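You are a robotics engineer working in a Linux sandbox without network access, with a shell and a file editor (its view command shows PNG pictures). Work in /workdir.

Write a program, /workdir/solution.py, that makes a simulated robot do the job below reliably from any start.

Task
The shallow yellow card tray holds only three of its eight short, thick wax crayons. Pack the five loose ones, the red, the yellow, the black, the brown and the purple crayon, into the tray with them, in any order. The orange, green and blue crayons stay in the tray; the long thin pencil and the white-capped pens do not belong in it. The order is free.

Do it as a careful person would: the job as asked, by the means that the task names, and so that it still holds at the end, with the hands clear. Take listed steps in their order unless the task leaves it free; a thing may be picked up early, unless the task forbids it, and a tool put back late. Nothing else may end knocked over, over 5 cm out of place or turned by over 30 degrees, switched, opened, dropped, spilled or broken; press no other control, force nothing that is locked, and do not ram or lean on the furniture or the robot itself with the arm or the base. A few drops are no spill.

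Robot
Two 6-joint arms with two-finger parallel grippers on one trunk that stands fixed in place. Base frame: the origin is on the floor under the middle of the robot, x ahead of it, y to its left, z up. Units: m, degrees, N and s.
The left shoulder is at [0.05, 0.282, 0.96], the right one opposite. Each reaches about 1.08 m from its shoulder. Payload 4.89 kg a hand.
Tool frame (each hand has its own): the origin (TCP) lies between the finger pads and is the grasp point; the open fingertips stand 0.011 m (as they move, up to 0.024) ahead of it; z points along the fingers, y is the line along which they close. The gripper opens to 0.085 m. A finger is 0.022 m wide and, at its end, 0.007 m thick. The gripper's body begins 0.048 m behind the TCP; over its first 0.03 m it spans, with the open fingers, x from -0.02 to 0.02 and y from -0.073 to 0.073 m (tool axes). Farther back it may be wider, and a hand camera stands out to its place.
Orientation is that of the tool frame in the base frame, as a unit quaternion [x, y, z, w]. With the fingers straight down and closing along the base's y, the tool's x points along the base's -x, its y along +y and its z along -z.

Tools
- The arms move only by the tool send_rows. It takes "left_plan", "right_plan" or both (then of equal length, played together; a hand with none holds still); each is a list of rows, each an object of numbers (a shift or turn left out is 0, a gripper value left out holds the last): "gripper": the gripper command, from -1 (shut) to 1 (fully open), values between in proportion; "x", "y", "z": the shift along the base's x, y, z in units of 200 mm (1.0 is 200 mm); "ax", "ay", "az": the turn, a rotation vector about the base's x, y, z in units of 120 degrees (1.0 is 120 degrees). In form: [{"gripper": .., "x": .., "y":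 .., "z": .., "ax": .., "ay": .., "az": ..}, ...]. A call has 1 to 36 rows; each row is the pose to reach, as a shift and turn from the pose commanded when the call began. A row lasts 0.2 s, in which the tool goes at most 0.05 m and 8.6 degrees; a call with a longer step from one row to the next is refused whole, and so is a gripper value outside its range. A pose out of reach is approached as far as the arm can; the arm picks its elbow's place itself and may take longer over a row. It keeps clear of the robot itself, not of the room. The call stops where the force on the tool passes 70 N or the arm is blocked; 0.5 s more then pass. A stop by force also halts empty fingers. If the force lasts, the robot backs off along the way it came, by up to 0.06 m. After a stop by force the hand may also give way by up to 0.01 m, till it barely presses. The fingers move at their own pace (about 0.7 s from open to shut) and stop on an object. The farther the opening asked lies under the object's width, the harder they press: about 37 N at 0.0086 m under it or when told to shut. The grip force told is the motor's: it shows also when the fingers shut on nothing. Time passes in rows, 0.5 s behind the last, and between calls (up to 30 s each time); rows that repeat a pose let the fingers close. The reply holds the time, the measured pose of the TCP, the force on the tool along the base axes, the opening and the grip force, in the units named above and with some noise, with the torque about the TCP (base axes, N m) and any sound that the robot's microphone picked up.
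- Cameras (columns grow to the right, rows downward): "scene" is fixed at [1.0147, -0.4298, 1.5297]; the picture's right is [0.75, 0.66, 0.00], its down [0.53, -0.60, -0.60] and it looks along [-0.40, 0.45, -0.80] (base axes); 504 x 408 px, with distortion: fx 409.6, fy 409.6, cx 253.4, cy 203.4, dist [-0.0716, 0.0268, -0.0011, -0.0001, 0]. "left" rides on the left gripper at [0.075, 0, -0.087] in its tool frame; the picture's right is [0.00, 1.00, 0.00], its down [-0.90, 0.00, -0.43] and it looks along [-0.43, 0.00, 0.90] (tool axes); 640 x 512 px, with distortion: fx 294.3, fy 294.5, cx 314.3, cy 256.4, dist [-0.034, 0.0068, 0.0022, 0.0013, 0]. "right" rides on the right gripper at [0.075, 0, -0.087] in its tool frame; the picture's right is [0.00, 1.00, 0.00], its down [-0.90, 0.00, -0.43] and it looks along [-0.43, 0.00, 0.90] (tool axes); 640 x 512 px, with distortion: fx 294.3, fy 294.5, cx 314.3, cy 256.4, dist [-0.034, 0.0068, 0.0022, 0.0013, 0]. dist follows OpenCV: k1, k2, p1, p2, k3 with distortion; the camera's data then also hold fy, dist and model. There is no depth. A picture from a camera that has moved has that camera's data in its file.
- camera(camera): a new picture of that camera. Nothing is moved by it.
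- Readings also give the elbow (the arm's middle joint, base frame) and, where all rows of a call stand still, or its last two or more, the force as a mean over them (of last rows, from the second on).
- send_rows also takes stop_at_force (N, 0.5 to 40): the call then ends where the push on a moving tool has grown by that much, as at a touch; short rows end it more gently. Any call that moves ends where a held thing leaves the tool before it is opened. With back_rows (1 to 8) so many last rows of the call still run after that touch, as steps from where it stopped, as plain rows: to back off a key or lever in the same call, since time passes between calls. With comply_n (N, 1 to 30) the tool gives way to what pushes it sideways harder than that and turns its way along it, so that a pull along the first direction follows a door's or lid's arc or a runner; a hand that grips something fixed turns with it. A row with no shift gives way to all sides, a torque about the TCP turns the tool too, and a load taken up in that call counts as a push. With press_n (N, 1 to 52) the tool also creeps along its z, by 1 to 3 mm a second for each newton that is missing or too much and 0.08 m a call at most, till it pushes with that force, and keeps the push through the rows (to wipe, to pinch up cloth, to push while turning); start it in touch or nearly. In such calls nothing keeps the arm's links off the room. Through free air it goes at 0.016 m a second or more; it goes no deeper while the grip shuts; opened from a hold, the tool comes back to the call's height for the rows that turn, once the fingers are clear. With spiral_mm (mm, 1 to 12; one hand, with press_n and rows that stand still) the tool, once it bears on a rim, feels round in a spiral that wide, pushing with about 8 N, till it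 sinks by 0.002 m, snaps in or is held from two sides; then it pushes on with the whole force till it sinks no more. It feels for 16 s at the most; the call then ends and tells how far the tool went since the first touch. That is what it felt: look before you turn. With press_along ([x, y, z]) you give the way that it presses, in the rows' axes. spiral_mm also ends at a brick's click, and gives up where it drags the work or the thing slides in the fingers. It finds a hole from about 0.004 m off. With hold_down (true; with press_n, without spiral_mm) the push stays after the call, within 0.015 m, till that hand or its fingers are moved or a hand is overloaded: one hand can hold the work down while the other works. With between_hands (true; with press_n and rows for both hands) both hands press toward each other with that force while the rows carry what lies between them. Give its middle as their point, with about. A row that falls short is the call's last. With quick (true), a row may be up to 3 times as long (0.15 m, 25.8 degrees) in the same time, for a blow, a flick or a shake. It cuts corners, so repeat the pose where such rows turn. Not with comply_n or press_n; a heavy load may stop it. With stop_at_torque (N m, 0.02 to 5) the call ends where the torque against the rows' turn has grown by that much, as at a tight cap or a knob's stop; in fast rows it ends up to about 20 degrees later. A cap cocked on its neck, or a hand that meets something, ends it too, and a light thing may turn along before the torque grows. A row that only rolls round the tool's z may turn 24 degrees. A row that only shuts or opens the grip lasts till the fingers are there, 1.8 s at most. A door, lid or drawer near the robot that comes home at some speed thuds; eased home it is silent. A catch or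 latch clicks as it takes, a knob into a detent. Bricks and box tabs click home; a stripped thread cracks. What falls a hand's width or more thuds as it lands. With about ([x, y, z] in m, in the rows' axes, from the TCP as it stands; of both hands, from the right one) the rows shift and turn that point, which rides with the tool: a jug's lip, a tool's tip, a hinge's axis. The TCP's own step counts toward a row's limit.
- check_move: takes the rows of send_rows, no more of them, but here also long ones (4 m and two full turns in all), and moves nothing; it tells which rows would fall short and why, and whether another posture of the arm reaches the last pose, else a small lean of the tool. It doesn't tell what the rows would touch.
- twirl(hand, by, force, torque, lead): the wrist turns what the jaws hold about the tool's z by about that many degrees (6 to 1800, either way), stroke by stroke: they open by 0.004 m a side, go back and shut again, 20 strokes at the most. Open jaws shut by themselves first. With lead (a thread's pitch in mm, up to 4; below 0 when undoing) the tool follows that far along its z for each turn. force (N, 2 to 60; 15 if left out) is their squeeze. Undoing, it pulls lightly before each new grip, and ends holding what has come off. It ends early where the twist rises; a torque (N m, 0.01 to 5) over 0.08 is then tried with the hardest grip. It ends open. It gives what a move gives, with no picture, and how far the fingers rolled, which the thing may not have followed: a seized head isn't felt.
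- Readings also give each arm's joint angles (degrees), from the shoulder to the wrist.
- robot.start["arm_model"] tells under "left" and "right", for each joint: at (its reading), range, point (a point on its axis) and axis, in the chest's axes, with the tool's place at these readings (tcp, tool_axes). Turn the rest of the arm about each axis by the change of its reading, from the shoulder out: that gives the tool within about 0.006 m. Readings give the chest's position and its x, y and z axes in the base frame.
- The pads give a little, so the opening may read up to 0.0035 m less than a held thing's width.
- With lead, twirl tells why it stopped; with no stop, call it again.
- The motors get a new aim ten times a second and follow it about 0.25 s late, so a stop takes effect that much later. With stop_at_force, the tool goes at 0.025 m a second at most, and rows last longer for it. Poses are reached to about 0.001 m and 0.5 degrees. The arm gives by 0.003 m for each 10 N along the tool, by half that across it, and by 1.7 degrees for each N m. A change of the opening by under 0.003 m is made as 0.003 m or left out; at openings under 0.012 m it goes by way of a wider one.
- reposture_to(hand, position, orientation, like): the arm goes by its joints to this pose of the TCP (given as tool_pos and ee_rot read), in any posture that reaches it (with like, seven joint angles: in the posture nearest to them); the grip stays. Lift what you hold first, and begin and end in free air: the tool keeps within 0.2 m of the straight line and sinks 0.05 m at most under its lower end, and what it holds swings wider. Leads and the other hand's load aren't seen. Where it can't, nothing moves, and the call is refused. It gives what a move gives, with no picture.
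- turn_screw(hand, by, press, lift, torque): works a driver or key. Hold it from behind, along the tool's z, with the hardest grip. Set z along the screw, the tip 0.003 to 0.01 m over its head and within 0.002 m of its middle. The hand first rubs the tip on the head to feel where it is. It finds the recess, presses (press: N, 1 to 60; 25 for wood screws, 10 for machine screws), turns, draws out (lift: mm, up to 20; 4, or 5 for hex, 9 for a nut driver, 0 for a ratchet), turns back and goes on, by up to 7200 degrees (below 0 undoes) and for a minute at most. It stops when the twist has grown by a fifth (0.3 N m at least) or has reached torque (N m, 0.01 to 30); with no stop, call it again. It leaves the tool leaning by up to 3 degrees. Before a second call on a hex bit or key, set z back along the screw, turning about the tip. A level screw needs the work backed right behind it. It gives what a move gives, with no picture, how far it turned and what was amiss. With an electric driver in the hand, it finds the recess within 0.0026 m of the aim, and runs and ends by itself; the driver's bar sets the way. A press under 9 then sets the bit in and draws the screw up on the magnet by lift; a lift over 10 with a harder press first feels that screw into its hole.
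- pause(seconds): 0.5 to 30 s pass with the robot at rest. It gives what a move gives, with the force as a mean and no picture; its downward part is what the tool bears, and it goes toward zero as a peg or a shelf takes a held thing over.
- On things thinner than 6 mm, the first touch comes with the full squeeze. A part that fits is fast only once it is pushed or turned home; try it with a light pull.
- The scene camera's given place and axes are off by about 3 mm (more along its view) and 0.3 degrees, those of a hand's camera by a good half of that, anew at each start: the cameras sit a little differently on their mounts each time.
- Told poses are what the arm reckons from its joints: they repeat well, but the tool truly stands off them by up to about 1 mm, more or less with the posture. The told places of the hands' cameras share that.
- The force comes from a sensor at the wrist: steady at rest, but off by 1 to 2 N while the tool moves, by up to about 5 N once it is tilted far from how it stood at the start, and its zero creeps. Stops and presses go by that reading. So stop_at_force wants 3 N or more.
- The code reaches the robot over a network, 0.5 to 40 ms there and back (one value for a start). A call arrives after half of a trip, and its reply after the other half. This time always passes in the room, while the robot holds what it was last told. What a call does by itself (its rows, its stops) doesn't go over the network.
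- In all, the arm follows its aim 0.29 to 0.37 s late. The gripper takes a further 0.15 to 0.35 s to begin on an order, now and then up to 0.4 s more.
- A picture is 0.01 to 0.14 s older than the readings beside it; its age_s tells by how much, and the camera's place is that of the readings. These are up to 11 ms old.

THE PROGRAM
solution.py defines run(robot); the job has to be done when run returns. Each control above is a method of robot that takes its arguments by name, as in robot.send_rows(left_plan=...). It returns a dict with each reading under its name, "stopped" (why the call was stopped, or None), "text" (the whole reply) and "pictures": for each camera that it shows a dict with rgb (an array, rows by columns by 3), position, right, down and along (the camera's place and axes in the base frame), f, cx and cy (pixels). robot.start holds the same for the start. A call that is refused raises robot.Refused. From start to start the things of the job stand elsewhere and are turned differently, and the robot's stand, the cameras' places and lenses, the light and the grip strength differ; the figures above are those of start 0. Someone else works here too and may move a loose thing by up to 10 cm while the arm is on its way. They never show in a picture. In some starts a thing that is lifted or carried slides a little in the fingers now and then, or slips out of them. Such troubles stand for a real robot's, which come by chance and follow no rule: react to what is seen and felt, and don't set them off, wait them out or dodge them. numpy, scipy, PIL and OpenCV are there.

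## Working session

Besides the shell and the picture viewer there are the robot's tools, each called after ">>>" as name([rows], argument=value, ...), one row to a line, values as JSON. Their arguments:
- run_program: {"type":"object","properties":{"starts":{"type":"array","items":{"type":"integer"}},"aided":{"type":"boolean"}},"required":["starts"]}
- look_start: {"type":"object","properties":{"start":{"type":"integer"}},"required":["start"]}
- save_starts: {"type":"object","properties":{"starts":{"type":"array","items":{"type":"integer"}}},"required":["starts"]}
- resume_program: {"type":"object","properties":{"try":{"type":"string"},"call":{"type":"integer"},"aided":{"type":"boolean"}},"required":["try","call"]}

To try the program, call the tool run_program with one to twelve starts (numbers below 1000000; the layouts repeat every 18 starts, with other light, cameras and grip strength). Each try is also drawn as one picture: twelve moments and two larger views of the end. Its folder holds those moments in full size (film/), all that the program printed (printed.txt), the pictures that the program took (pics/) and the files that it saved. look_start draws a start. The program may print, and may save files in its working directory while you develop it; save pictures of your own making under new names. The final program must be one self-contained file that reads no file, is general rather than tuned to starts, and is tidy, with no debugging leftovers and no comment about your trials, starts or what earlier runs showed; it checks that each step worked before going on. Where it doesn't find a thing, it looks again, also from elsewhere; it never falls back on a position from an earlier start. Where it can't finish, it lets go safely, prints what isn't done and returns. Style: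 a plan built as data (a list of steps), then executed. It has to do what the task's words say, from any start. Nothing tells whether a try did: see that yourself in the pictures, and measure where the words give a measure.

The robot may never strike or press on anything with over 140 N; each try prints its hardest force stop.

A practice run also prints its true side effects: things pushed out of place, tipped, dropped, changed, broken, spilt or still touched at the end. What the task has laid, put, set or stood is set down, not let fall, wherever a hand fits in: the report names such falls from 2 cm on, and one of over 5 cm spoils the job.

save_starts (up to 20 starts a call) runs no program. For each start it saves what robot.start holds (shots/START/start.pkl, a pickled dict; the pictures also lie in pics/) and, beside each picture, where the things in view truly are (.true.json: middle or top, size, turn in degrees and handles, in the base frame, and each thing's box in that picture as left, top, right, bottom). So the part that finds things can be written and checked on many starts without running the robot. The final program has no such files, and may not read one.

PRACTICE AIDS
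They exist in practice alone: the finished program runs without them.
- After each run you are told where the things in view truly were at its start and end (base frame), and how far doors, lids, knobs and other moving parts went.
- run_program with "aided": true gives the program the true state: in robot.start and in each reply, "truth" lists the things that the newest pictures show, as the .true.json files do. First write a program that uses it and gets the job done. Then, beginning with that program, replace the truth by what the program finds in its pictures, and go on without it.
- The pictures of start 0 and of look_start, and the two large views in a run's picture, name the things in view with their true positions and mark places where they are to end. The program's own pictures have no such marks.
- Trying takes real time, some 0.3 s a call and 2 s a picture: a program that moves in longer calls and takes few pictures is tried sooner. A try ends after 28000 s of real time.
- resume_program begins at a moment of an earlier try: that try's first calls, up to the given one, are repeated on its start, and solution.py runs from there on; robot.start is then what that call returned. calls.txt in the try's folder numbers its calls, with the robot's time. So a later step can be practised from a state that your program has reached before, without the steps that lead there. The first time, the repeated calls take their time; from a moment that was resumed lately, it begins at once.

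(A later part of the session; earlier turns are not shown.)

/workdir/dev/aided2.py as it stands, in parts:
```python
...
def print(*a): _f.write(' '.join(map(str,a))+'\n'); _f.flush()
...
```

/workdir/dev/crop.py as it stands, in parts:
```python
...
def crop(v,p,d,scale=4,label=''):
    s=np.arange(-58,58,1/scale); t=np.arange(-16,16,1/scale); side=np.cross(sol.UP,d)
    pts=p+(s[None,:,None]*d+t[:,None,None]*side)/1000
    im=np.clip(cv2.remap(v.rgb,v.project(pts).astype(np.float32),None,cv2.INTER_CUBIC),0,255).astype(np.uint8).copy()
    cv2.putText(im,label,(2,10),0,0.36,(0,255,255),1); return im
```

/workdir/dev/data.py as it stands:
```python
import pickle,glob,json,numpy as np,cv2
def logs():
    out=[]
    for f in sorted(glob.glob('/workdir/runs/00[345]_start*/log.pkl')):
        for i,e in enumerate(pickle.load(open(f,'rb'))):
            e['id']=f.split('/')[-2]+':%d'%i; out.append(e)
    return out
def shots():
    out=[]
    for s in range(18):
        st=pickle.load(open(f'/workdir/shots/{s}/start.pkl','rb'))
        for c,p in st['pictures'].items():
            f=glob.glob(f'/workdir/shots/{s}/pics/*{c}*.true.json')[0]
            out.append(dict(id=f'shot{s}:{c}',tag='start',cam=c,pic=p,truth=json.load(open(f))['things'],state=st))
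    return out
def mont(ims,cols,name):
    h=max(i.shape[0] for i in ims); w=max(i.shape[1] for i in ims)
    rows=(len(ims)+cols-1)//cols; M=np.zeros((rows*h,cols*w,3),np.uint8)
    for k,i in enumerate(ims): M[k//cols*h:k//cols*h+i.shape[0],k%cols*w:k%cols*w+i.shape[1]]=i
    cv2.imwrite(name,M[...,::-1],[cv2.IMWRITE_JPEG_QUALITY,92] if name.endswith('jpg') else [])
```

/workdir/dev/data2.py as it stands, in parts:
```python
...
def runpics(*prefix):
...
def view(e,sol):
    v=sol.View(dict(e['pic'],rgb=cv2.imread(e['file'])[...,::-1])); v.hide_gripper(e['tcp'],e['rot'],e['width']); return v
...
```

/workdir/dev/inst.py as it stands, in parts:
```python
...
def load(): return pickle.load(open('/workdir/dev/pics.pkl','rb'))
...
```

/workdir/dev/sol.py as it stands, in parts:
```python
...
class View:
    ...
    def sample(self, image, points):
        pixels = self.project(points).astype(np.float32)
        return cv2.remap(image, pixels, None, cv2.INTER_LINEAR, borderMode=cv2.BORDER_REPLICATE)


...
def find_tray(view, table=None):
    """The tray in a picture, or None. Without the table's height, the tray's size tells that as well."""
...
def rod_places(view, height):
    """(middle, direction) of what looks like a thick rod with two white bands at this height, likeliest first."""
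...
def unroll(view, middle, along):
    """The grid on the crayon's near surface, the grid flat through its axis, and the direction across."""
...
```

```bash
cd /workdir; ls runs/010_start2 runs/010_start2/pics | head -80; grep -v ' err ' runs/010_start3/trace.txt | cut -c1-330; cat runs/010_start3/printed.txt
```

```text
runs/010_start2:
calls.txt
film
film.png
pics
printed.txt
solution.py
trace.txt

runs/010_start2/pics:
000_left.json
000_left.png
000_right.json
000_right.png
000_scene.json
000_scene.png
001_scene.json
001_scene.png
004_right.json
004_right.png
008_left.json
008_left.png
011_left.json
011_left.png
015_right.json
015_right.png
019_left.json
019_left.png
021_left.json
021_left.png
034_left.json
034_left.png
040_left.json
040_left.png
052_left.json
052_left.png
054_left.json
054_left.png
057_left.json
057_left.png
059_left.json
059_left.png
075_left.json
075_left.png
087_left.json
087_left.png
100_left.json
100_left.png
103_left.json
103_left.png
124_left.json
124_left.png
126_left.json
126_left.png
129_left.json
129_left.png
141_left.json
141_left.png
152_left.json
152_left.png
165_left.json
165_left.png
167_left.json
167_left.png
189_left.json
189_left.png
193_right.json
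193_right.png
195_right.json
195_right.png
207_right.json
207_right.png
210_right.json
210_right.png
223_right.json
223_right.png
233_right.json
233_right.png
235_right.json
235_right.png
LOCATE_TRAY
   look (3, 'left')
   look (5, 'left')
   note [('blue', [774.0, 104.0], 120, 0.73, -1.06, 54.0), ('black', [746.0, -30.0], 0, 0.61, -1.04, 53.3), ('green', [763.0, 99.0], 121, 0.54, 1.07, 54.0), ('orange', [753.0, 92.0], 121, 0.45, -0.66, 54.0), ('red', [747.0, 296.0], 0, 0.35, -0.4, 53.3), ('yellow', [747.0, 227.0], 0, 0.28, -0.82, 53.3)]
   take_stock ([802.9, 121.4, 760.2], 30.5, 0.99, [('orange', -57.8, 0.2), ('green', -45.8, 0.1), ('blue', -33.9, 0.0)], 'v', [-0.1, 0.4, -0.1], 'q', 0.45, 'tip', 0.66)
SURVEY
   look (8, 'right')
   note [('purple', [749.0, -168.0], 0, 0.66, -1.18, 53.4), ('black', [749.0, -30.0], 0, 0.52, -0.91, 53.3), ('brown', [749.0, -99.0], 0, 0.42, -0.72, 53.3)]
   order ['yellow', 'red', 'black', 'brown', 'purple']
MAKE_ROOM
FAULT yellow late
PICK yellow False
   look (11, 'left')
   note [('yellow', [747.0, 228.0], 0, 0.46, -1.04, 54.0), ('red', [748.0, 298.0], 0, 0.45, -0.82, 54.0)]
  fault [-0.0, -28.4, -0.0]
   feel_down 0.4
  TROUBLE pick the fingers missed the yellow crayon
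RECOVER yellow
   look (23, 'left')
   take_stock ([803.0, 121.6, 760.2], 30.5, 0.99, [('orange', -57.9, 0.1), ('green', -45.8, 0.1), ('blue', -33.9, 0.1)], 'v', [-0.1, -0.1, 0.4], 'q', 0.42, 'tip', 0.63)
   note [('black', [746.0, -30.0], 0, 0.62, -1.06, 53.4), ('red', [747.0, 297.0], 0, 0.4, -0.5, 53.4), ('yellow', [747.0, 227.0], 0, 0.28, -0.83, 53.4)]
   look (25, 'left')
   note [('black', [745.0, -32.0], 0, 0.58, -0.92, 53.9), ('yellow', [747.0, 228.0], 0, 0.4, -0.77, 53.8), ('red', [747.0, 298.0], 0, 0.4, -0.47, 53.9)]
   order ['yellow', 'red', 'black', 'brown', 'purple']
MAKE_ROOM
PICK yellow False
   look (27, 'left')
   note [('red', [747.0, 298.0], 0, 0.44, -0.95, 53.9), ('yellow', [747.0, 228.0], 0, 0.4, -1.07, 53.9)]
   feel_down 0.3
LAY yellow
   look (37, 'left')
   held gap 54.0 contrast [1.39, 1.13] tip -0.68 yellow moved 0.4
   measure_hold ([-0.2, -0.0, 20.0], 'shift', 1.0)
   feel_down 0.6
CHECK_PACKED yellow
   look (47, 'left')
   take_stock ([802.7, 122.6, 760.5], 30.5, 1.0, [('orange', -57.7, 0.1), ('green', -45.8, 0.1), ('blue', -33.8, 0.1), ('yellow', -10.6, 0.0)], 'v', [-0.1, 0.4, -1.1, -0.1], 'q', 0.38, 'tip', 0.7)
   note [('black', [746.0, -29.0], 0, 0.61, -1.06, 53.3), ('yellow', [794.0, 116.0], 121, 0.47, 0.98, 53.9), ('red', [747.0, 297.0], 0, 0.46, -0.65, 53.3)]
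MAKE_ROOM
   feel_down 0.2
   nudge [10.4, -6.5]
   look (58, 'left')
   take_stock ([802.9, 122.5, 760.5], 30.5, 1.0, [('orange', -57.8, 0.1), ('green', -45.8, 0.1), ('blue', -33.9, 0.2), ('yellow', -23.7, 0.3)], 'v', [-0.1, 0.4, -0.1, -1.2], 'q', 0.41, 'tip', 0.7)
   note [('black', [746.0, -29.0], 0, 0.61, -1.0, 53.3), ('red', [747.0, 297.0], 0, 0.47, -0.65, 53.3)]
FAULT red tilt
PICK red False
   look (60, 'left')
   note [('red', [747.0, 299.0], 0, 0.48, -0.79, 53.7)]
  fault 6.070060216431704
   feel_down -0.2
LAY red
   look (70, 'left')
   held gap 49.6 contrast [1.11, 1.04] tip -0.52 red moved 0.4
  TROUBLE measure_hold the red crayon has slid in the fingers
  TROUBLE lay the red crayon has slid in the fingers
RECOVER red
PUT_ASIDE red
   look (75, 'left')
   note []
   feel_down 0.8
   look (84, 'left')
   note [('black', [745.0, -31.0], 0, 0.58, -0.92, 53.9), ('red', [747.0, 227.0], -1, 0.48, -0.76, 53.9)]
   look (86, 'left')
   take_stock ([802.8, 122.5, 760.3], 30.5, 0.99, [('orange', -57.7, 0.1), ('green', -45.8, 0.1), ('blue', -33.9, 0.3), ('yellow', -23.7, 0.3)], 'v', [-0.1, 0.4, -0.1, -1.2], 'q', 0.37, 'tip', 0.62)
   note [('black', [746.0, -29.0], 0, 0.62, -1.09, 53.4), ('red', [747.0, 226.0], -1, 0.5, -0.73, 53.3)]
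   look (88, 'left')
   note [('black', [745.0, -31.0], 0, 0.58, -0.9, 53.8), ('red', [747.0, 227.0], -1, 0.46, -0.66, 53.8)]
   order ['black', 'brown', 'purple', 'red']
MAKE_ROOM
FAULT black side
PICK black False
   look (90, 'left')
   note [('purple', [746.0, -171.0], 0, 0.69, -1.35, 53.9), ('black', [747.0, -31.0], 0, 0.57, -1.18, 53.9), ('brown', [746.0, -101.0], 0, 0.49, -0.99, 53.9)]
   feel_down 0.4
  fault [0.0, 0.0] 0 0.003593798903433607
RECOVER black
   look (108, 'left')
   take_stock ([803.0, 122.7, 760.7], 30.5, 0.99, [('orange', -57.7, 0.1), ('green', -45.8, 0.2), ('blue', -33.8, 0.1), ('yellow', -23.6, 0.3)], 'v', [-0.1, 0.4, -0.1, -1.2], 'q', 0.44, 'tip', 0.69)
   note [('red', [747.0, 226.0], -1, 0.5, -0.7, 53.2)]
   look (111, 'right')
   note [('purple', [748.0, -169.0], 0, 0.57, -1.11, 53.2), ('black', [747.0, -82.0], 0, 0.49, -0.78, 53.2), ('brown', [748.0, -99.0], 0, 0.41, -0.86, 53.1), ('orange', [757.0, 95.0], 122, 0.25, -0.41, 53.9)]
   order ['red', 'black', 'brown', 'purple']
MAKE_ROOM
PICK red False
   look (114, 'left')
   note [('red', [747.0, 227.0], -1, 0.51, -0.91, 53.7)]
   feel_down -0.2
LAY red
   look (124, 'left')
   held gap 53.7 contrast [1.12, 1.04] tip -0.83 red moved 0.4
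   measure_hold ([-1.4, 0.0, 20.3], 'shift', 0.8)
   feel_down 0.8
CHECK_PACKED red
   look (134, 'left')
   take_stock ([803.0, 122.5, 760.5], 30.6, 1.0, [('orange', -57.8, 0.0), ('green', -45.9, 0.0), ('blue', -33.9, 0.4), ('yellow', -23.6, 0.4), ('red', -0.8, 0.6)], 'v', [-0.1, 0.1, -0.0, 0.4, -1.2], 'q', 0.33, 'tip', 0.7)
   note [('red', [802.0, 122.0], 121, 0.5, 0.99, 54.0)]
PICK black True
   look (137, 'right')
   note [('purple', [748.0, -168.0], 0, 0.66, -1.25, 52.8), ('black', [747.0, -82.0], 0, 0.54, -0.98, 52.8)]
PUSH_CLEAR
   feel_down -1.1
   look (148, 'right')
   note [('purple', [748.0, -169.0], 0, 0.58, -1.12, 53.2), ('black', [785.0, -81.0], -1, 0.42, -0.74, 53.0), ('brown', [748.0, -99.0], 0, 0.39, -0.82, 53.2), ('orange', [757.0, 95.0], 122, 0.24, -0.44, 53.6)]
   look (150, 'right')
   note [('purple', [749.0, -168.0], 0, 0.68, -1.32, 52.9), ('black', [785.0, -81.0], -1, 0.53, -0.79, 52.7), ('brown', [749.0, -99.0], 0, 0.44, -0.73, 52.8)]
   feel_down -0.9
PUT_ASIDE black
   look (160, 'right')
   note [('purple', [749.0, -168.0], 0, 0.7, -1.32, 53.2), ('brown', [749.0, -98.0], 0, 0.47, -0.8, 53.1)]
   feel_down 0.9
   look (169, 'right')
   note [('purple', [749.0, -169.0], 0, 0.66, -1.16, 53.5), ('black', [750.0, -30.0], 0, 0.51, -0.92, 53.4), ('brown', [749.0, -99.0], 0, 0.4, -0.68, 53.4)]
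   look (171, 'right')
   take_stock ([804.5, 123.8, 759.6], 30.9, 1.0, [('orange', -57.0, 0.0), ('green', -44.9, 0.1), ('blue', -33.0, 0.2), ('yellow', -22.8, 0.3), ('red', -0.4, 0.5)], 'v', [0.3, -0.0, -0.0, 0.6, -1.0], 'q', 0.43, 'tip', 0.75)
   note [('black', [751.0, -26.0], 0, 0.59, -1.0, 52.7)]
MAKE_ROOM
   feel_down 0.3
   nudge [20.7, 5.0]
   look (182, 'right')
   take_stock ([804.7, 123.6, 759.6], 30.9, 1.0, [('orange', -56.9, 0.0), ('green', -44.9, 0.3), ('blue', -32.9, 0.0), ('yellow', -22.5, 0.3), ('red', -12.2, 0.0)], 'v', [-0.1, 0.2, -0.1, 0.4, -1.1], 'q', 0.44, 'tip', 0.74)
   note [('black', [751.0, -27.0], 0, 0.6, -0.98, 52.9)]
PICK black False
   look (185, 'left')
   note [('purple', [746.0, -172.0], 0, 0.71, -1.29, 54.3), ('black', [749.0, -31.0], 0, 0.58, -1.14, 54.2), ('brown', [747.0, -102.0], 0, 0.49, -1.01, 54.3)]
   feel_down 1.3
LAY black
   look (195, 'left')
   held gap 54.0 contrast [1.24, 1.21] tip -0.75 black moved -0.1
   measure_hold ([0.3, -0.0, 19.9], 'shift', 1.1)
   feel_down 0.1
CHECK_PACKED black
   look (205, 'left')
   take_stock ([802.9, 122.7, 760.9], 30.5, 1.0, [('orange', -57.6, 0.0), ('green', -45.7, 0.1), ('blue', -33.8, 0.1), ('yellow', -23.4, 0.4), ('red', -12.9, 0.1), ('brown', 11.4, 0.2)], 'v', [-0.6, -0.1, 0.1, 0.4, -0.1, -1.2], 'q', 0.43, 'tip', 0.67)
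   note [('brown', [813.0, 128.0], 120, 0.55, 1.03, 53.8)]
   look (207, 'left')
   take_stock ([803.0, 123.0, 760.9], 30.6, 1.0, [('orange', -57.2, 4.1), ('green', -46.0, 0.1), ('blue', -34.1, 0.5), ('yellow', -23.8, 0.4), ('red', -13.3, 0.3), ('black', 11.3, 0.2)], 'v', [-0.6, 0.1, -0.1, -1.1, 0.4, -0.0], 'q', 0.42, 'tip', 0.51)
   note [('black', [813.0, 128.0], 120, 0.56, 0.87, 53.9)]
PICK brown True
   look (209, 'left')
   note []
   look (211, 'left')
   note []
   look (213, 'left')
   note []
   look (215, 'left')
   note []
   look (217, 'left')
   note []
   look (219, 'left')
   note []
   look (221, 'left')
   note []
   look (223, 'left')
   note []
   look (225, 'left')
   note []
   look (227, 'left')
   note []
   look (230, 'right')
   note [('purple', [748.0, -168.0], 0, 0.64, -1.14, 52.7)]
   feel_down -1.2
PUT_ASIDE brown
   look (240, 'right')
   note [('purple', [748.0, -168.0], 0, 0.67, -1.14, 53.0)]
   feel_down 0.3
   look (249, 'right')
   note [('purple', [748.0, -169.0], 0, 0.61, -1.11, 53.3), ('orange', [757.0, 96.0], 122, 0.24, -0.26, 54.2)]
   look (251, 'right')
   take_stock ([804.4, 123.6, 759.7], 30.9, 1.0, [('orange', -56.9, 0.1), ('green', -44.8, 0.2), ('blue', -32.9, 0.0), ('yellow', -22.5, 0.3), ('red', -12.2, 0.1), ('brown', 11.6, 0.1)], 'v', [-0.4, -0.0, 0.3, 0.5, -0.1, -1.0], 'q', 0.47, 'tip', 0.74)
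   note []
   look (253, 'right')
   take_stock ([805.2, 123.3, 759.7], 30.9, 0.79, [('green', -44.8, 0.3), ('blue', -33.1, 0.4), ('yellow', -22.9, 0.5), ('red', -12.5, 0.3), ('brown', 11.6, 0.3)], 'v', [-0.6, 0.1, -0.1, 0.4, -1.1], 'q', 0.38, 'tip', 0.86)
   note []
   look (255, 'right')
   take_stock ([804.9, 124.1, 759.7], 30.9, 1.0, [('orange', -57.0, 0.2), ('green', -45.1, 0.1), ('blue', -33.3, 0.2), ('yellow', -23.0, 0.3), ('red', -12.5, 0.2), ('brown', 11.4, 0.3)], 'v', [-0.5, -0.2, 0.2, 0.3, -0.3, -1.2], 'q', 0.43, 'tip', 0.66)
   note []
   look (257, 'right')
   take_stock ([804.5, 123.0, 759.7], 30.8, 1.0, [('orange', -56.8, 0.0), ('green', -45.0, 0.1), ('blue', -33.2, 0.4), ('yellow', -22.2, 0.9), ('red', -12.1, 0.0), ('brown', 11.5, 0.3)], 'v', [-0.5, -0.1, 0.2, 0.5, -0.1, -1.0], 'q', 0.41, 'tip', 0.65)
   note []
MAKE_ROOM
FAULT brown row
PICK brown False
  TROUBLE pick the brown crayon lies awkwardly
RECOVER brown
   look (260, 'right')
   take_stock ([804.6, 123.7, 759.7], 30.9, 1.0, [('orange', -56.9, 0.1), ('green', -44.8, 0.3), ('blue', -33.0, 0.2), ('yellow', -22.5, 0.5), ('red', -12.1, 0.1), ('brown', 11.6, 0.1)], 'v', [-0.4, -0.1, 0.2, 0.4, -1.1, -0.2], 'q', 0.46, 'tip', 0.75)
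   note []
   look (262, 'right')
   take_stock ([805.1, 123.6, 759.7], 30.9, 0.78, [('green', -44.8, 0.4), ('blue', -33.2, 0.1), ('yellow', -22.9, 0.5), ('red', -12.6, 0.1), ('brown', 11.6, 0.2)], 'v', [-0.6, -0.2, 0.1, -1.1, 0.4], 'q', 0.4, 'tip', 0.62)
   note []
   look (264, 'right')
   take_stock ([805.0, 123.9, 759.7], 30.9, 1.0, [('orange', -57.1, 0.2), ('green', -45.1, 0.1), ('blue', -33.3, 0.2), ('yellow', -23.0, 0.3), ('red', -12.6, 0.2), ('brown', 11.4, 0.3)], 'v', [-0.5, 0.1, -0.2, -0.3, 0.3, -1.2], 'q', 0.43, 'tip', 0.68)
   note []
   look (266, 'right')
   take_stock ([804.4, 123.2, 759.7], 30.8, 1.0, [('orange', -56.8, 0.0), ('green', -45.0, 0.0), ('blue', -33.2, 0.4), ('yellow', -22.2, 0.8), ('red', -12.1, 0.0), ('brown', 11.5, 0.2)], 'v', [-0.5, -0.1, 0.2, 0.5, -0.1, -1.0], 'q', 0.41, 'tip', 0.67)
   note []
   order ['purple']
MAKE_ROOM
FAULT purple tray
PICK purple False
   look (269, 'left')
   note [('purple', [747.0, -171.0], 0, 0.66, -0.97, 54.1)]
   feel_down 1.0
  fault [-30.3, 62.8, 0.0] 8.346799332880579
LAY purple
   look (279, 'left')
   held gap 53.9 contrast [1.14, 1.07] tip -0.93 purple moved -0.7
   measure_hold ([-0.1, 0.0, 20.9], 'shift', 0.7)
  TROUBLE lay the tray is not where it was
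RECOVER purple
PUT_ASIDE purple
   look (284, 'left')
   note [('green', [767.0, 102.0], 122, 0.25, 1.01, 55.0)]
   feel_down 0.4
   look (294, 'right')
   note [('purple', [751.0, -29.0], 0, 0.61, -1.06, 53.1)]
   look (296, 'right')
   take_stock ([804.0, 124.3, 760.6], 31.0, 1.0, [('orange', -56.6, 0.0), ('green', -44.6, 0.0), ('blue', -32.9, 0.3), ('yellow', -22.5, 0.4), ('red', -12.1, 0.4), ('brown', 11.3, 0.2)], 'v', [0.2, 0.4, 0.8, -0.7, 0.9, 0.2], 'q', 0.4, 'tip', 0.65)
   note []
   look (298, 'right')
   take_stock ([804.6, 123.1, 760.6], 30.8, 0.79, [('green', -44.2, 0.2), ('blue', -32.6, 0.2), ('yellow', -22.3, 0.3), ('red', -12.1, 0.1), ('brown', 11.9, 0.1)], 'v', [-0.6, 0.1, -0.3, 0.3, -1.1], 'q', 0.38, 'tip', 0.7)
   note []
   look (300, 'right')
   take_stock ([804.7, 123.9, 760.6], 30.8, 1.0, [('orange', -56.9, 0.1), ('green', -45.0, 0.0), ('blue', -33.3, 0.1), ('yellow', -23.0, 0.3), ('red', -12.6, 0.2), ('brown', 11.2, 0.3)], 'v', [-0.5, -0.2, 0.2, -1.2, 0.3, -0.4], 'q', 0.42, 'tip', 0.7)
   note [('purple', [753.0, -25.0], 0, 0.47, -0.72, 52.7)]
   look (302, 'right')
   take_stock ([804.3, 123.1, 760.6], 30.9, 1.0, [('orange', -56.6, 0.1), ('green', -44.9, 0.2), ('blue', -33.0, 0.1), ('yellow', -22.4, 0.5), ('red', -12.2, 0.0), ('brown', 11.4, 0.1)], 'v', [-0.4, -0.1, 0.2, 0.5, -0.1, -1.0], 'q', 0.4, 'tip', 0.66)
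   note [('purple', [753.0, -26.0], 0, 0.66, -1.14, 52.6)]
   look (305, 'left')
   note []
   look (307, 'left')
   note [('brown', [813.0, 126.0], 120, 0.22, 0.17, 54.1)]
   look (309, 'left')
   note []
   look (311, 'left')
   note []
   look (313, 'left')
   note [('purple', [749.0, -31.0], 0, 0.58, -1.11, 53.9), ('orange', [755.0, 93.0], 121, 0.27, -0.63, 54.6)]
   order ['purple']
MAKE_ROOM
PICK purple False
   look (315, 'left')
   note [('purple', [750.0, -31.0], 0, 0.65, -1.1, 53.8)]
   feel_down -0.1
LAY purple
   look (325, 'left')
   held gap 54.0 contrast [1.05, 1.06] tip -0.84 purple moved 0.4
   measure_hold ([-0.5, -0.0, 20.3], 'shift', 0.7)
   feel_down 0.7
CHECK_PACKED purple
   look (335, 'left')
   take_stock ([803.1, 122.3, 760.5], 30.5, 0.99, [('orange', -57.8, 0.1), ('green', -45.8, 0.2), ('blue', -33.9, 0.3), ('yellow', -23.5, 0.3), ('red', -12.9, 0.2), ('brown', 11.4, 0.1), ('purple', 35.1, 0.2)], 'v', [-0.6, -0.1, -0.7, 0.1, -0.2, 0.3, -1.2], 'q', 0.42, 'tip', 0.71)
   note [('purple', [834.0, 140.0], 120, 0.68, 1.27, 53.9)]
   look (337, 'left')
   take_stock ([803.0, 122.6, 760.5], 30.5, 1.0, [('orange', -58.3, 0.3), ('green', -46.1, 0.0), ('blue', -34.2, 0.5), ('yellow', -23.9, 0.2), ('red', -13.4, 0.2), ('black', 11.4, 0.2), ('purple', 35.0, 0.1)], 'v', [-0.6, 0.0, -0.7, -0.1, 0.3, -1.2, -0.2], 'q', 0.33, 'tip', 0.71)
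   note []
CHECK_ALL
   look (339, 'left')
   take_stock ([803.0, 122.3, 760.5], 30.6, 1.0, [('orange', -57.7, 0.1), ('green', -45.7, 0.1), ('blue', -33.8, 0.3), ('yellow', -23.4, 0.4), ('red', -12.9, 0.1), ('brown', 11.5, 0.2), ('purple', 35.1, 0.1)], 'v', [-0.6, -0.6, -0.1, 0.1, 0.4, -0.1, -1.2], 'q', 0.44, 'tip', 0.71)
   note []
   look (341, 'left')
   take_stock ([803.3, 122.4, 760.5], 30.5, 1.0, [('orange', -58.2, 0.3), ('green', -46.0, 0.0), ('blue', -34.1, 0.4), ('yellow', -23.9, 0.2), ('red', -13.4, 0.2), ('black', 11.4, 0.2), ('purple', 34.9, 0.1)], 'v', [-0.5, 0.1, -0.7, -0.1, 0.3, -1.2, -0.2], 'q', 0.34, 'tip', 0.73)
   note []
   order []
WITHDRAW
pick: the fingers missed the yellow crayon
lay: the red crayon has slid in the fingers
lay: injected slip
pick: the brown crayon lies awkwardly
lay: the tray is not where it was
All eight crayons lie in the tray.
```

```bash
cd /workdir; cat dev/inst.py dev/data2.py dev/crop.py dev/t21.py; ls runs/010_start2/pics/*.png | tail -3; ls runs/010_start3/pics/*.png | tail -8
```

```text
"""labelled crayon instances from all pictures: PICS[i] -> loader, INST list"""
import data, data2, pickle, glob, json, os, numpy as np, cv2
from scipy.spatial.transform import Rotation
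h=lambda y:np.array([np.cos(np.radians(y)),np.sin(np.radians(y)),0])
def build():
    P=[]
    os.makedirs('cache',exist_ok=True)
    L=data.logs()
    for d in glob.glob('/workdir/shots/*'):
        st=pickle.load(open(d+'/start.pkl','rb'))
        for c in('left','right'):
            L.append(dict(id=f'shot_start{d.split("/")[-1]}:{c}',tag='start',cam=c,pic=st['pictures'][c],truth=json.load(open(f'{d}/pics/000_{c}.true.json'))['things'],state=st))
    for n,e in enumerate(L):
        c=e['cam']
        if c=='scene': continue
        f=f'/workdir/dev/cache/{n}.png'; cv2.imwrite(f,np.asarray(e['pic']['rgb'])[...,::-1]); st=e['state']
        start=int(e['id'].split('start')[-1].split(':')[0]); T0=data2.truth(dict(start=start,picked=[],id=e['id']))
        T=[]
        for o in e['truth']:
            if o['name']=='wax crayon':
                p=np.array(o['centre']); col=[k for k,(q,_) in T0.items() if np.linalg.norm(q-p)<.005]
                T.append((col[0] if col else None,p,h(o['yaw']-90),o.get('tilt',90)))
        P.append(dict(id=e['id'],file=f,pic={k:v for k,v in e['pic'].items() if k!='rgb'},tcp=np.array(st[c+'_tool_pos']),rot=Rotation.from_quat(st[c+'_ee_rot']),width=st[c+'_width'],step=e['tag'],T=T,full=True,start=start))
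    for e in data2.runpics('006','007'):
        e['T']=[(c,p,d,90) for c,(p,d) in data2.truth(e).items()]; e['full']=False; P.append(e)
    pickle.dump(P,open('pics.pkl','wb'))
def load(): return pickle.load(open('/workdir/dev/pics.pkl','rb'))
view=data2.view
def visible(v,p,d,far=0.33):
    ax=p+np.linspace(-.043,.043,20)[:,None]*d; px=v.project(ax)
    return v.sample(v.free,ax[None]).mean()>0.99 and np.linalg.norm(p-v.eye)<far and px.min()>3 and px[:,0].max()<636 and px[:,1].max()<508 and p[2]<0.77
if __name__=='__main__': build()
"""pictures of unaided runs, with the step they belong to"""
import glob,json,re,os,numpy as np,cv2,pickle
from scipy.spatial.transform import Rotation
def layout(n):
    T={}
    for f in glob.glob(f'/workdir/shots/{n%18}/pics/*.true.json'):
        for o in json.load(open(f))['things']: T[(o['name'],tuple(np.round(o.get('centre',o.get('top')),3)))]=o
    return list(T.values())
def runpics(*prefix):
    out=[]
    for d in sorted(sum((glob.glob(f'/workdir/runs/{a}*') for a in prefix),[])):
        files=[f for f in sorted(glob.glob(d+'/pics/*.png'),key=lambda f:int(os.path.basename(f).split('_')[0])) if not os.path.basename(f).startswith('000') and 'scene' not in f]
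        W={'l':.085,'r':.085}; step=None; looks=[]; picked=[]
        for l in open(d+'/trace.txt'):
            m=re.match(r'\s+\d+ ([lr]) .* w (\S+)',l)
            if m: W[m[1]]=float(m[2])
            elif l[0].isupper():
                step=l.strip()
                if step.startswith('LAY'): picked=picked+[step.split()[1]]
            elif l.startswith('   look'): s=l.split("'")[1]; looks.append((s,W[s[0]],step,picked))
        for f,(s,w,step,picked) in zip(files,looks):
            assert s in f,(f,s)
            p=json.load(open(f[:-3]+'json')); R=np.array([p['right'],p['down'],p['along']])
            T=np.array([[0,1,0],[-.9034,0,-.4288],[-.4288,0,.9034]])
            rot=Rotation.from_matrix(R.T@T); tcp=np.array(p['position'])-rot.apply([.075,0,-.087])
            out.append(dict(id=d.split('/')[-1]+':'+os.path.basename(f)[:-4],file=f,pic=p,tcp=tcp,rot=rot,width=w,step=step,picked=picked,start=int(d.split('start')[-1]),cam=s))
    return out
def view(e,sol):
    v=sol.View(dict(e['pic'],rgb=cv2.imread(e['file'])[...,::-1])); v.hide_gripper(e['tcp'],e['rot'],e['width']); return v
def truth(e):
    """colour -> (centre, pointing) for crayons that still lie where they began"""
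    L=layout(e['start']); tr=[o for o in L if o['name']=='crayon tray inside'][0]
    C=[o for o in L if o['name']=='wax crayon']; out={}
    h=lambda y:np.array([np.cos(np.radians(y)),np.sin(np.radians(y)),0])
    loose=sorted([o for o in C if o['centre'][2]<0.766],key=lambda o:-o['centre'][1])
    assert len(loose)==5,(e['id'],len(loose))
    for c,o in zip(('red','yellow','black','brown','purple'),loose):
        if c not in e['picked']: out[c]=(np.array(o['centre']),h(o['yaw']-90))
    stay=sorted([o for o in C if o['centre'][2]>0.766],key=lambda o:(np.subtract(o['centre'],tr['top']))@h(tr['yaw']))
    for c,o in zip(('orange','green','blue'),stay): out[c]=(np.array(o['centre']),h(o['yaw']-90))
    return out
from data2 import *
from data import mont
import sol
def crop(v,p,d,scale=4,label=''):
    s=np.arange(-58,58,1/scale); t=np.arange(-16,16,1/scale); side=np.cross(sol.UP,d)
    pts=p+(s[None,:,None]*d+t[:,None,None]*side)/1000
    im=np.clip(cv2.remap(v.rgb,v.project(pts).astype(np.float32),None,cv2.INTER_CUBIC),0,255).astype(np.uint8).copy()
    cv2.putText(im,label,(2,10),0,0.36,(0,255,255),1); return im
"""fit every labelled instance from a perturbed pose"""
from inst import *
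import sys,importlib
sol=importlib.import_module(sys.argv[1] if len(sys.argv)>1 and __name__=='__main__' else 'sol')
from multiprocessing import Pool
cv2.setNumThreads(1)
P=load()
def work(n):
    e=P[n]; v=view(e,sol); out=[]; rng=np.random.default_rng(n)
    for c,p,d,t in e['T']:
        if abs(t-90)>2 or not visible(v,p,d): continue
        if c is None: continue
        a=np.radians(rng.uniform(-2,2))+np.pi*rng.integers(2); d2=np.array([d[0]*np.cos(a)-d[1]*np.sin(a),d[0]*np.sin(a)+d[1]*np.cos(a),0])
        f=sol.fit_crayon(v,p-sol.BAND_SHIFT*d,d2)
        s,fl,_=sol.unroll(v,f.bands.mean(0),f.along)
        body=np.median(v.sample(v.rgb,s[np.ix_(np.abs(sol.ACROSS)<=3,np.abs(sol.ALONG)<22)]).reshape(-1,3),0)
        out.append(dict(n=n,p=p,d=d,id=e['id'],step=e['step'],c=c,named=f.colour,q=f.quality,tip=f.tip*np.sign(f.along@d),dy=sol.wrap(f.yaw-np.degrees(np.arctan2(d[1],d[0])),180),body=body,con=f.contrast,dist=np.linalg.norm(p-v.eye),gap=f.gap*1000,bands=f.bands,tray=p[2]>0.766))
    return out
if __name__=='__main__':
    R=sum(Pool(2).map(work,range(len(P)),20),[]); pickle.dump(R,open('r21.pkl','wb'))
    np.set_printoptions(suppress=True,precision=2,linewidth=190)
    for c in list(sol.LOOSE+sol.STAYING):
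        A=[r for r in R if r['c']==c]
        print(c,len(A),'misnamed',sum(r['named']!=c for r in A),'q',np.percentile([r['q'] for r in A],[0,1,10,50]),'tip',np.percentile([r['tip'] for r in A],[0,1,10,50]),'dy',np.percentile([abs(r['dy']) for r in A],[50,90,99,100]),'gap',np.percentile([r['gap'] for r in A],[0,1,99,100]),np.median([r['body'] for r in A],0).round())
runs/010_start2/pics/398_right.png
runs/010_start2/pics/418_right.png
runs/010_start2/pics/420_right.png
runs/010_start3/pics/356_left.png
runs/010_start3/pics/358_left.png
runs/010_start3/pics/361_left.png
runs/010_start3/pics/371_left.png
runs/010_start3/pics/382_left.png
runs/010_start3/pics/384_left.png
runs/010_start3/pics/386_left.png
runs/010_start3/pics/388_left.png
```

```bash
cd /workdir; python -c "
import cv2,numpy as np
a=cv2.imread('runs/010_start2/pics/420_right.png');b=cv2.imread('runs/010_start3/pics/386_left.png')
f=lambda x:cv2.resize(x[120:400,170:470],None,fx=2.4,fy=2.4,interpolation=cv2.INTER_CUBIC)
cv2.imwrite('dev/m.png',np.hstack([f(a),f(b)]))"
```

```text
(no output)
```

View /workdir/dev/m.png

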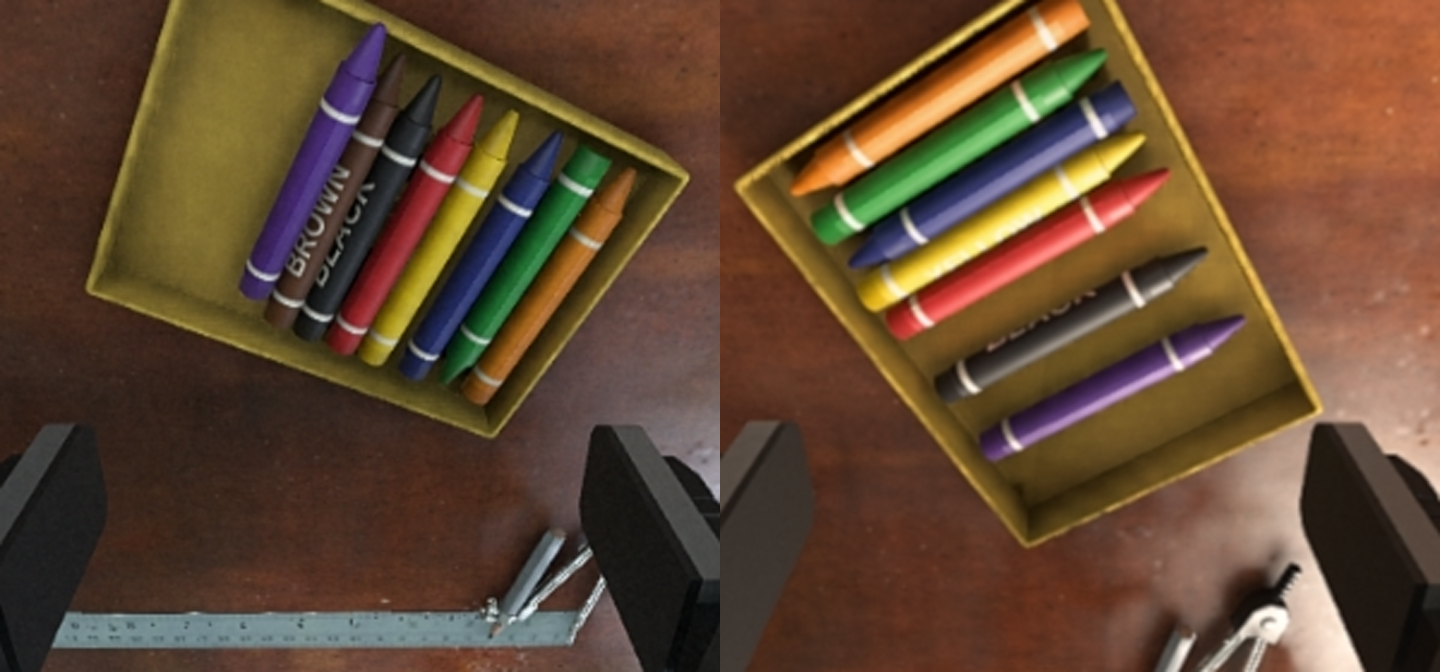

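```bash
cd /workdir/dev; cat > t31.py <<'E'
"""all sightings in all run pictures, with their tones"""
import sys,pickle,numpy as np,cv2,data2,inst,sol
from multiprocessing import Pool
cv2.setNumThreads(1)
P=[e for e in data2.runpics('006','007','009','010')]
last={}
_n=sol.name_colour
def nc(t): last['t']=t.copy(); return _n(t)
sol.name_colour=nc
_f=sol.fit_crayon
def fc(v,*a,**k):
    c=_f(v,*a,**k); c.tone=last['t']
    s=[sol.unroll(v,b,c.along)[0][np.ix_(np.abs(sol.ACROSS)<=3,np.abs(sol.ALONG)<=0.5)] for b in c.bands]
    c.white=np.median(np.concatenate([v.sample(v.tone,x).reshape(-1,3) for x in s]),0); return c
def work(n):
    e=P[n]
    if e['step'] and e['step'].startswith('LAY'): return []
    v=data2.view(e,sol); tray=sol.find_tray(v,0.760)
    S=[fc(v,*p) for p in sol.rod_places(v,0.766)]
    return [dict(n=n,id=e['id'],step=e['step'],c=c,tray=tray,eye=v.eye) for c in S if c.quality>0.1]
if __name__=='__main__':
    print(len(P)); R=sum(Pool(2).map(work,range(len(P)),10),[]); pickle.dump((P,R),open('r31.pkl','wb')); print(len(R))
E
time python t31.py
```

```text
956
6065
real	7m17.655s
user	14m8.576s
sys	0m6.036s
```

```bash
cd /workdir/dev; cat > t32.py <<'E'
import pickle,numpy as np,cv2,sol
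P,R=pickle.load(open('r31.pkl','rb'))
col={'red':(0,0,255),'yellow':(0,200,220),'black':(0,0,0),'brown':(30,70,130),'purple':(200,0,200),'orange':(0,140,255),'green':(0,160,0),'blue':(255,0,0)}
def plot(f,xr,yr,sel,S=600):
    im=np.full((S,S,3),255,np.uint8)
    for x in np.arange(-2,6,0.2):
        u=int((x-xr[0])/(xr[1]-xr[0])*S); cv2.line(im,(u,0),(u,S),(225,225,225)); cv2.putText(im,'%.1f'%x,(u,S-3),0,0.35,(0,0,0))
        u=int(S-(x-yr[0])/(yr[1]-yr[0])*S); cv2.line(im,(0,u),(S,u),(225,225,225)); cv2.putText(im,'%.1f'%x,(0,u),0,0.35,(0,0,0))
    for r in R:
        c=r['c']
        if c.quality>0.3 and sel(c):
            x,y=f(c); cv2.circle(im,(int((x-xr[0])/(xr[1]-xr[0])*S),int(S-(y-yr[0])/(yr[1]-yr[0])*S)),2,col[c.colour],-1)
    return im
hue=lambda t:(t[0]-t[1],(t[0]+t[1])/2-t[2])
a=plot(lambda c:hue(c.tone),(-1.3,1.7),(-1,2),lambda c:True)
b=plot(lambda c:hue(c.tone),(-.3,.8),(-.3,.8),lambda c:True)
c=plot(lambda c:np.subtract(hue(c.tone),hue(c.white)),(-.3,.8),(-.3,.8),lambda c:True)
d=plot(lambda c:(hue(c.tone)[0],c.tone[:2].mean()),(-.3,.8),(3.2,5.4),lambda c:c.colour in('black','brown'))
cv2.imwrite('m.png',np.vstack([np.hstack([a,b]),np.hstack([c,d])]))
E
python t32.py
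```

```text
(no output)
```

View /workdir/dev/m.png

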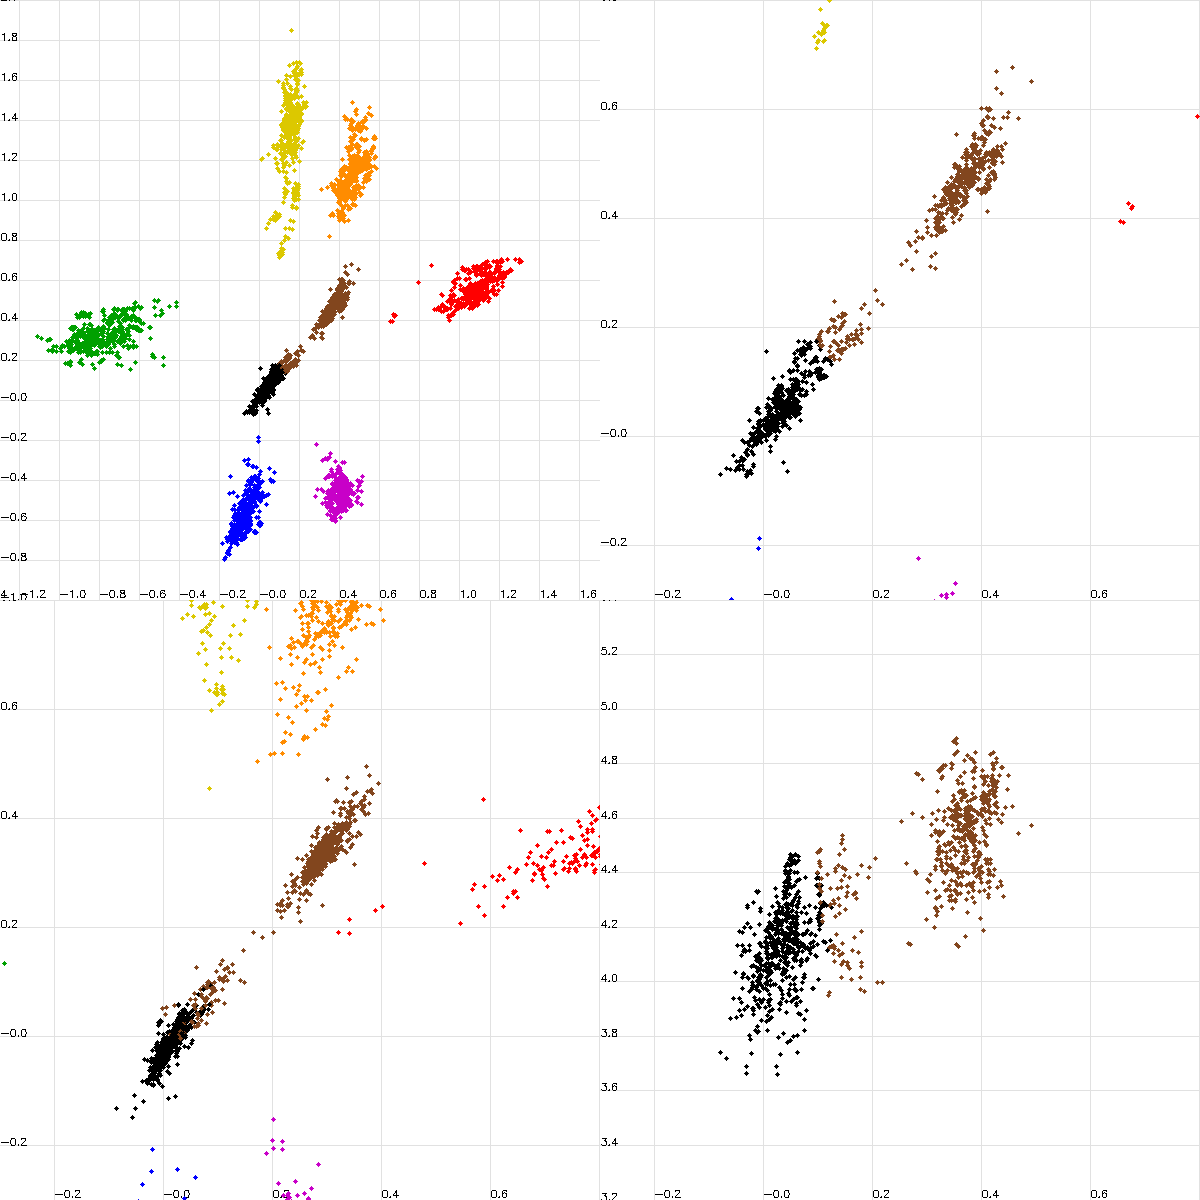

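```bash
cd /workdir/dev; cat > t33.py <<'E'
import pickle,numpy as np,cv2,sol,data2
from crop import *
P,R=pickle.load(open('r31.pkl','rb'))
hue=lambda t:np.array((t[0]-t[1],(t[0]+t[1])/2-t[2]))
A=[r for r in R if r['c'].quality>0.25 and r['c'].colour in('black','brown') and 0.36<hue(r['c'].tone).sum()<0.68]
A.sort(key=lambda r:hue(r['c'].tone).sum()); print(len(A))
ims=[]
for r in A[::max(1,len(A)//39)]:
    c=r['c']; v=data2.view(P[r['n']],sol)
    ims.append(crop(v,c.bands.mean(0),c.along,label='%s %.2f %.2f L%.2f w %.2f %.2f q%.2f'%(r['id'][3:],*hue(c.tone),c.tone[:2].mean(),*hue(c.white),c.quality)))
mont(ims,3,'m.png')
E
python t33.py; grep -n "def mont" -A8 data.py
```

```text
87
16:def mont(ims,cols,name):
17-    h=max(i.shape[0] for i in ims); w=max(i.shape[1] for i in ims)
18-    rows=(len(ims)+cols-1)//cols; M=np.zeros((rows*h,cols*w,3),np.uint8)
19-    for k,i in enumerate(ims): M[k//cols*h:k//cols*h+i.shape[0],k%cols*w:k%cols*w+i.shape[1]]=i
20-    cv2.imwrite(name,M[...,::-1],[cv2.IMWRITE_JPEG_QUALITY,92] if name.endswith('jpg') else [])
```

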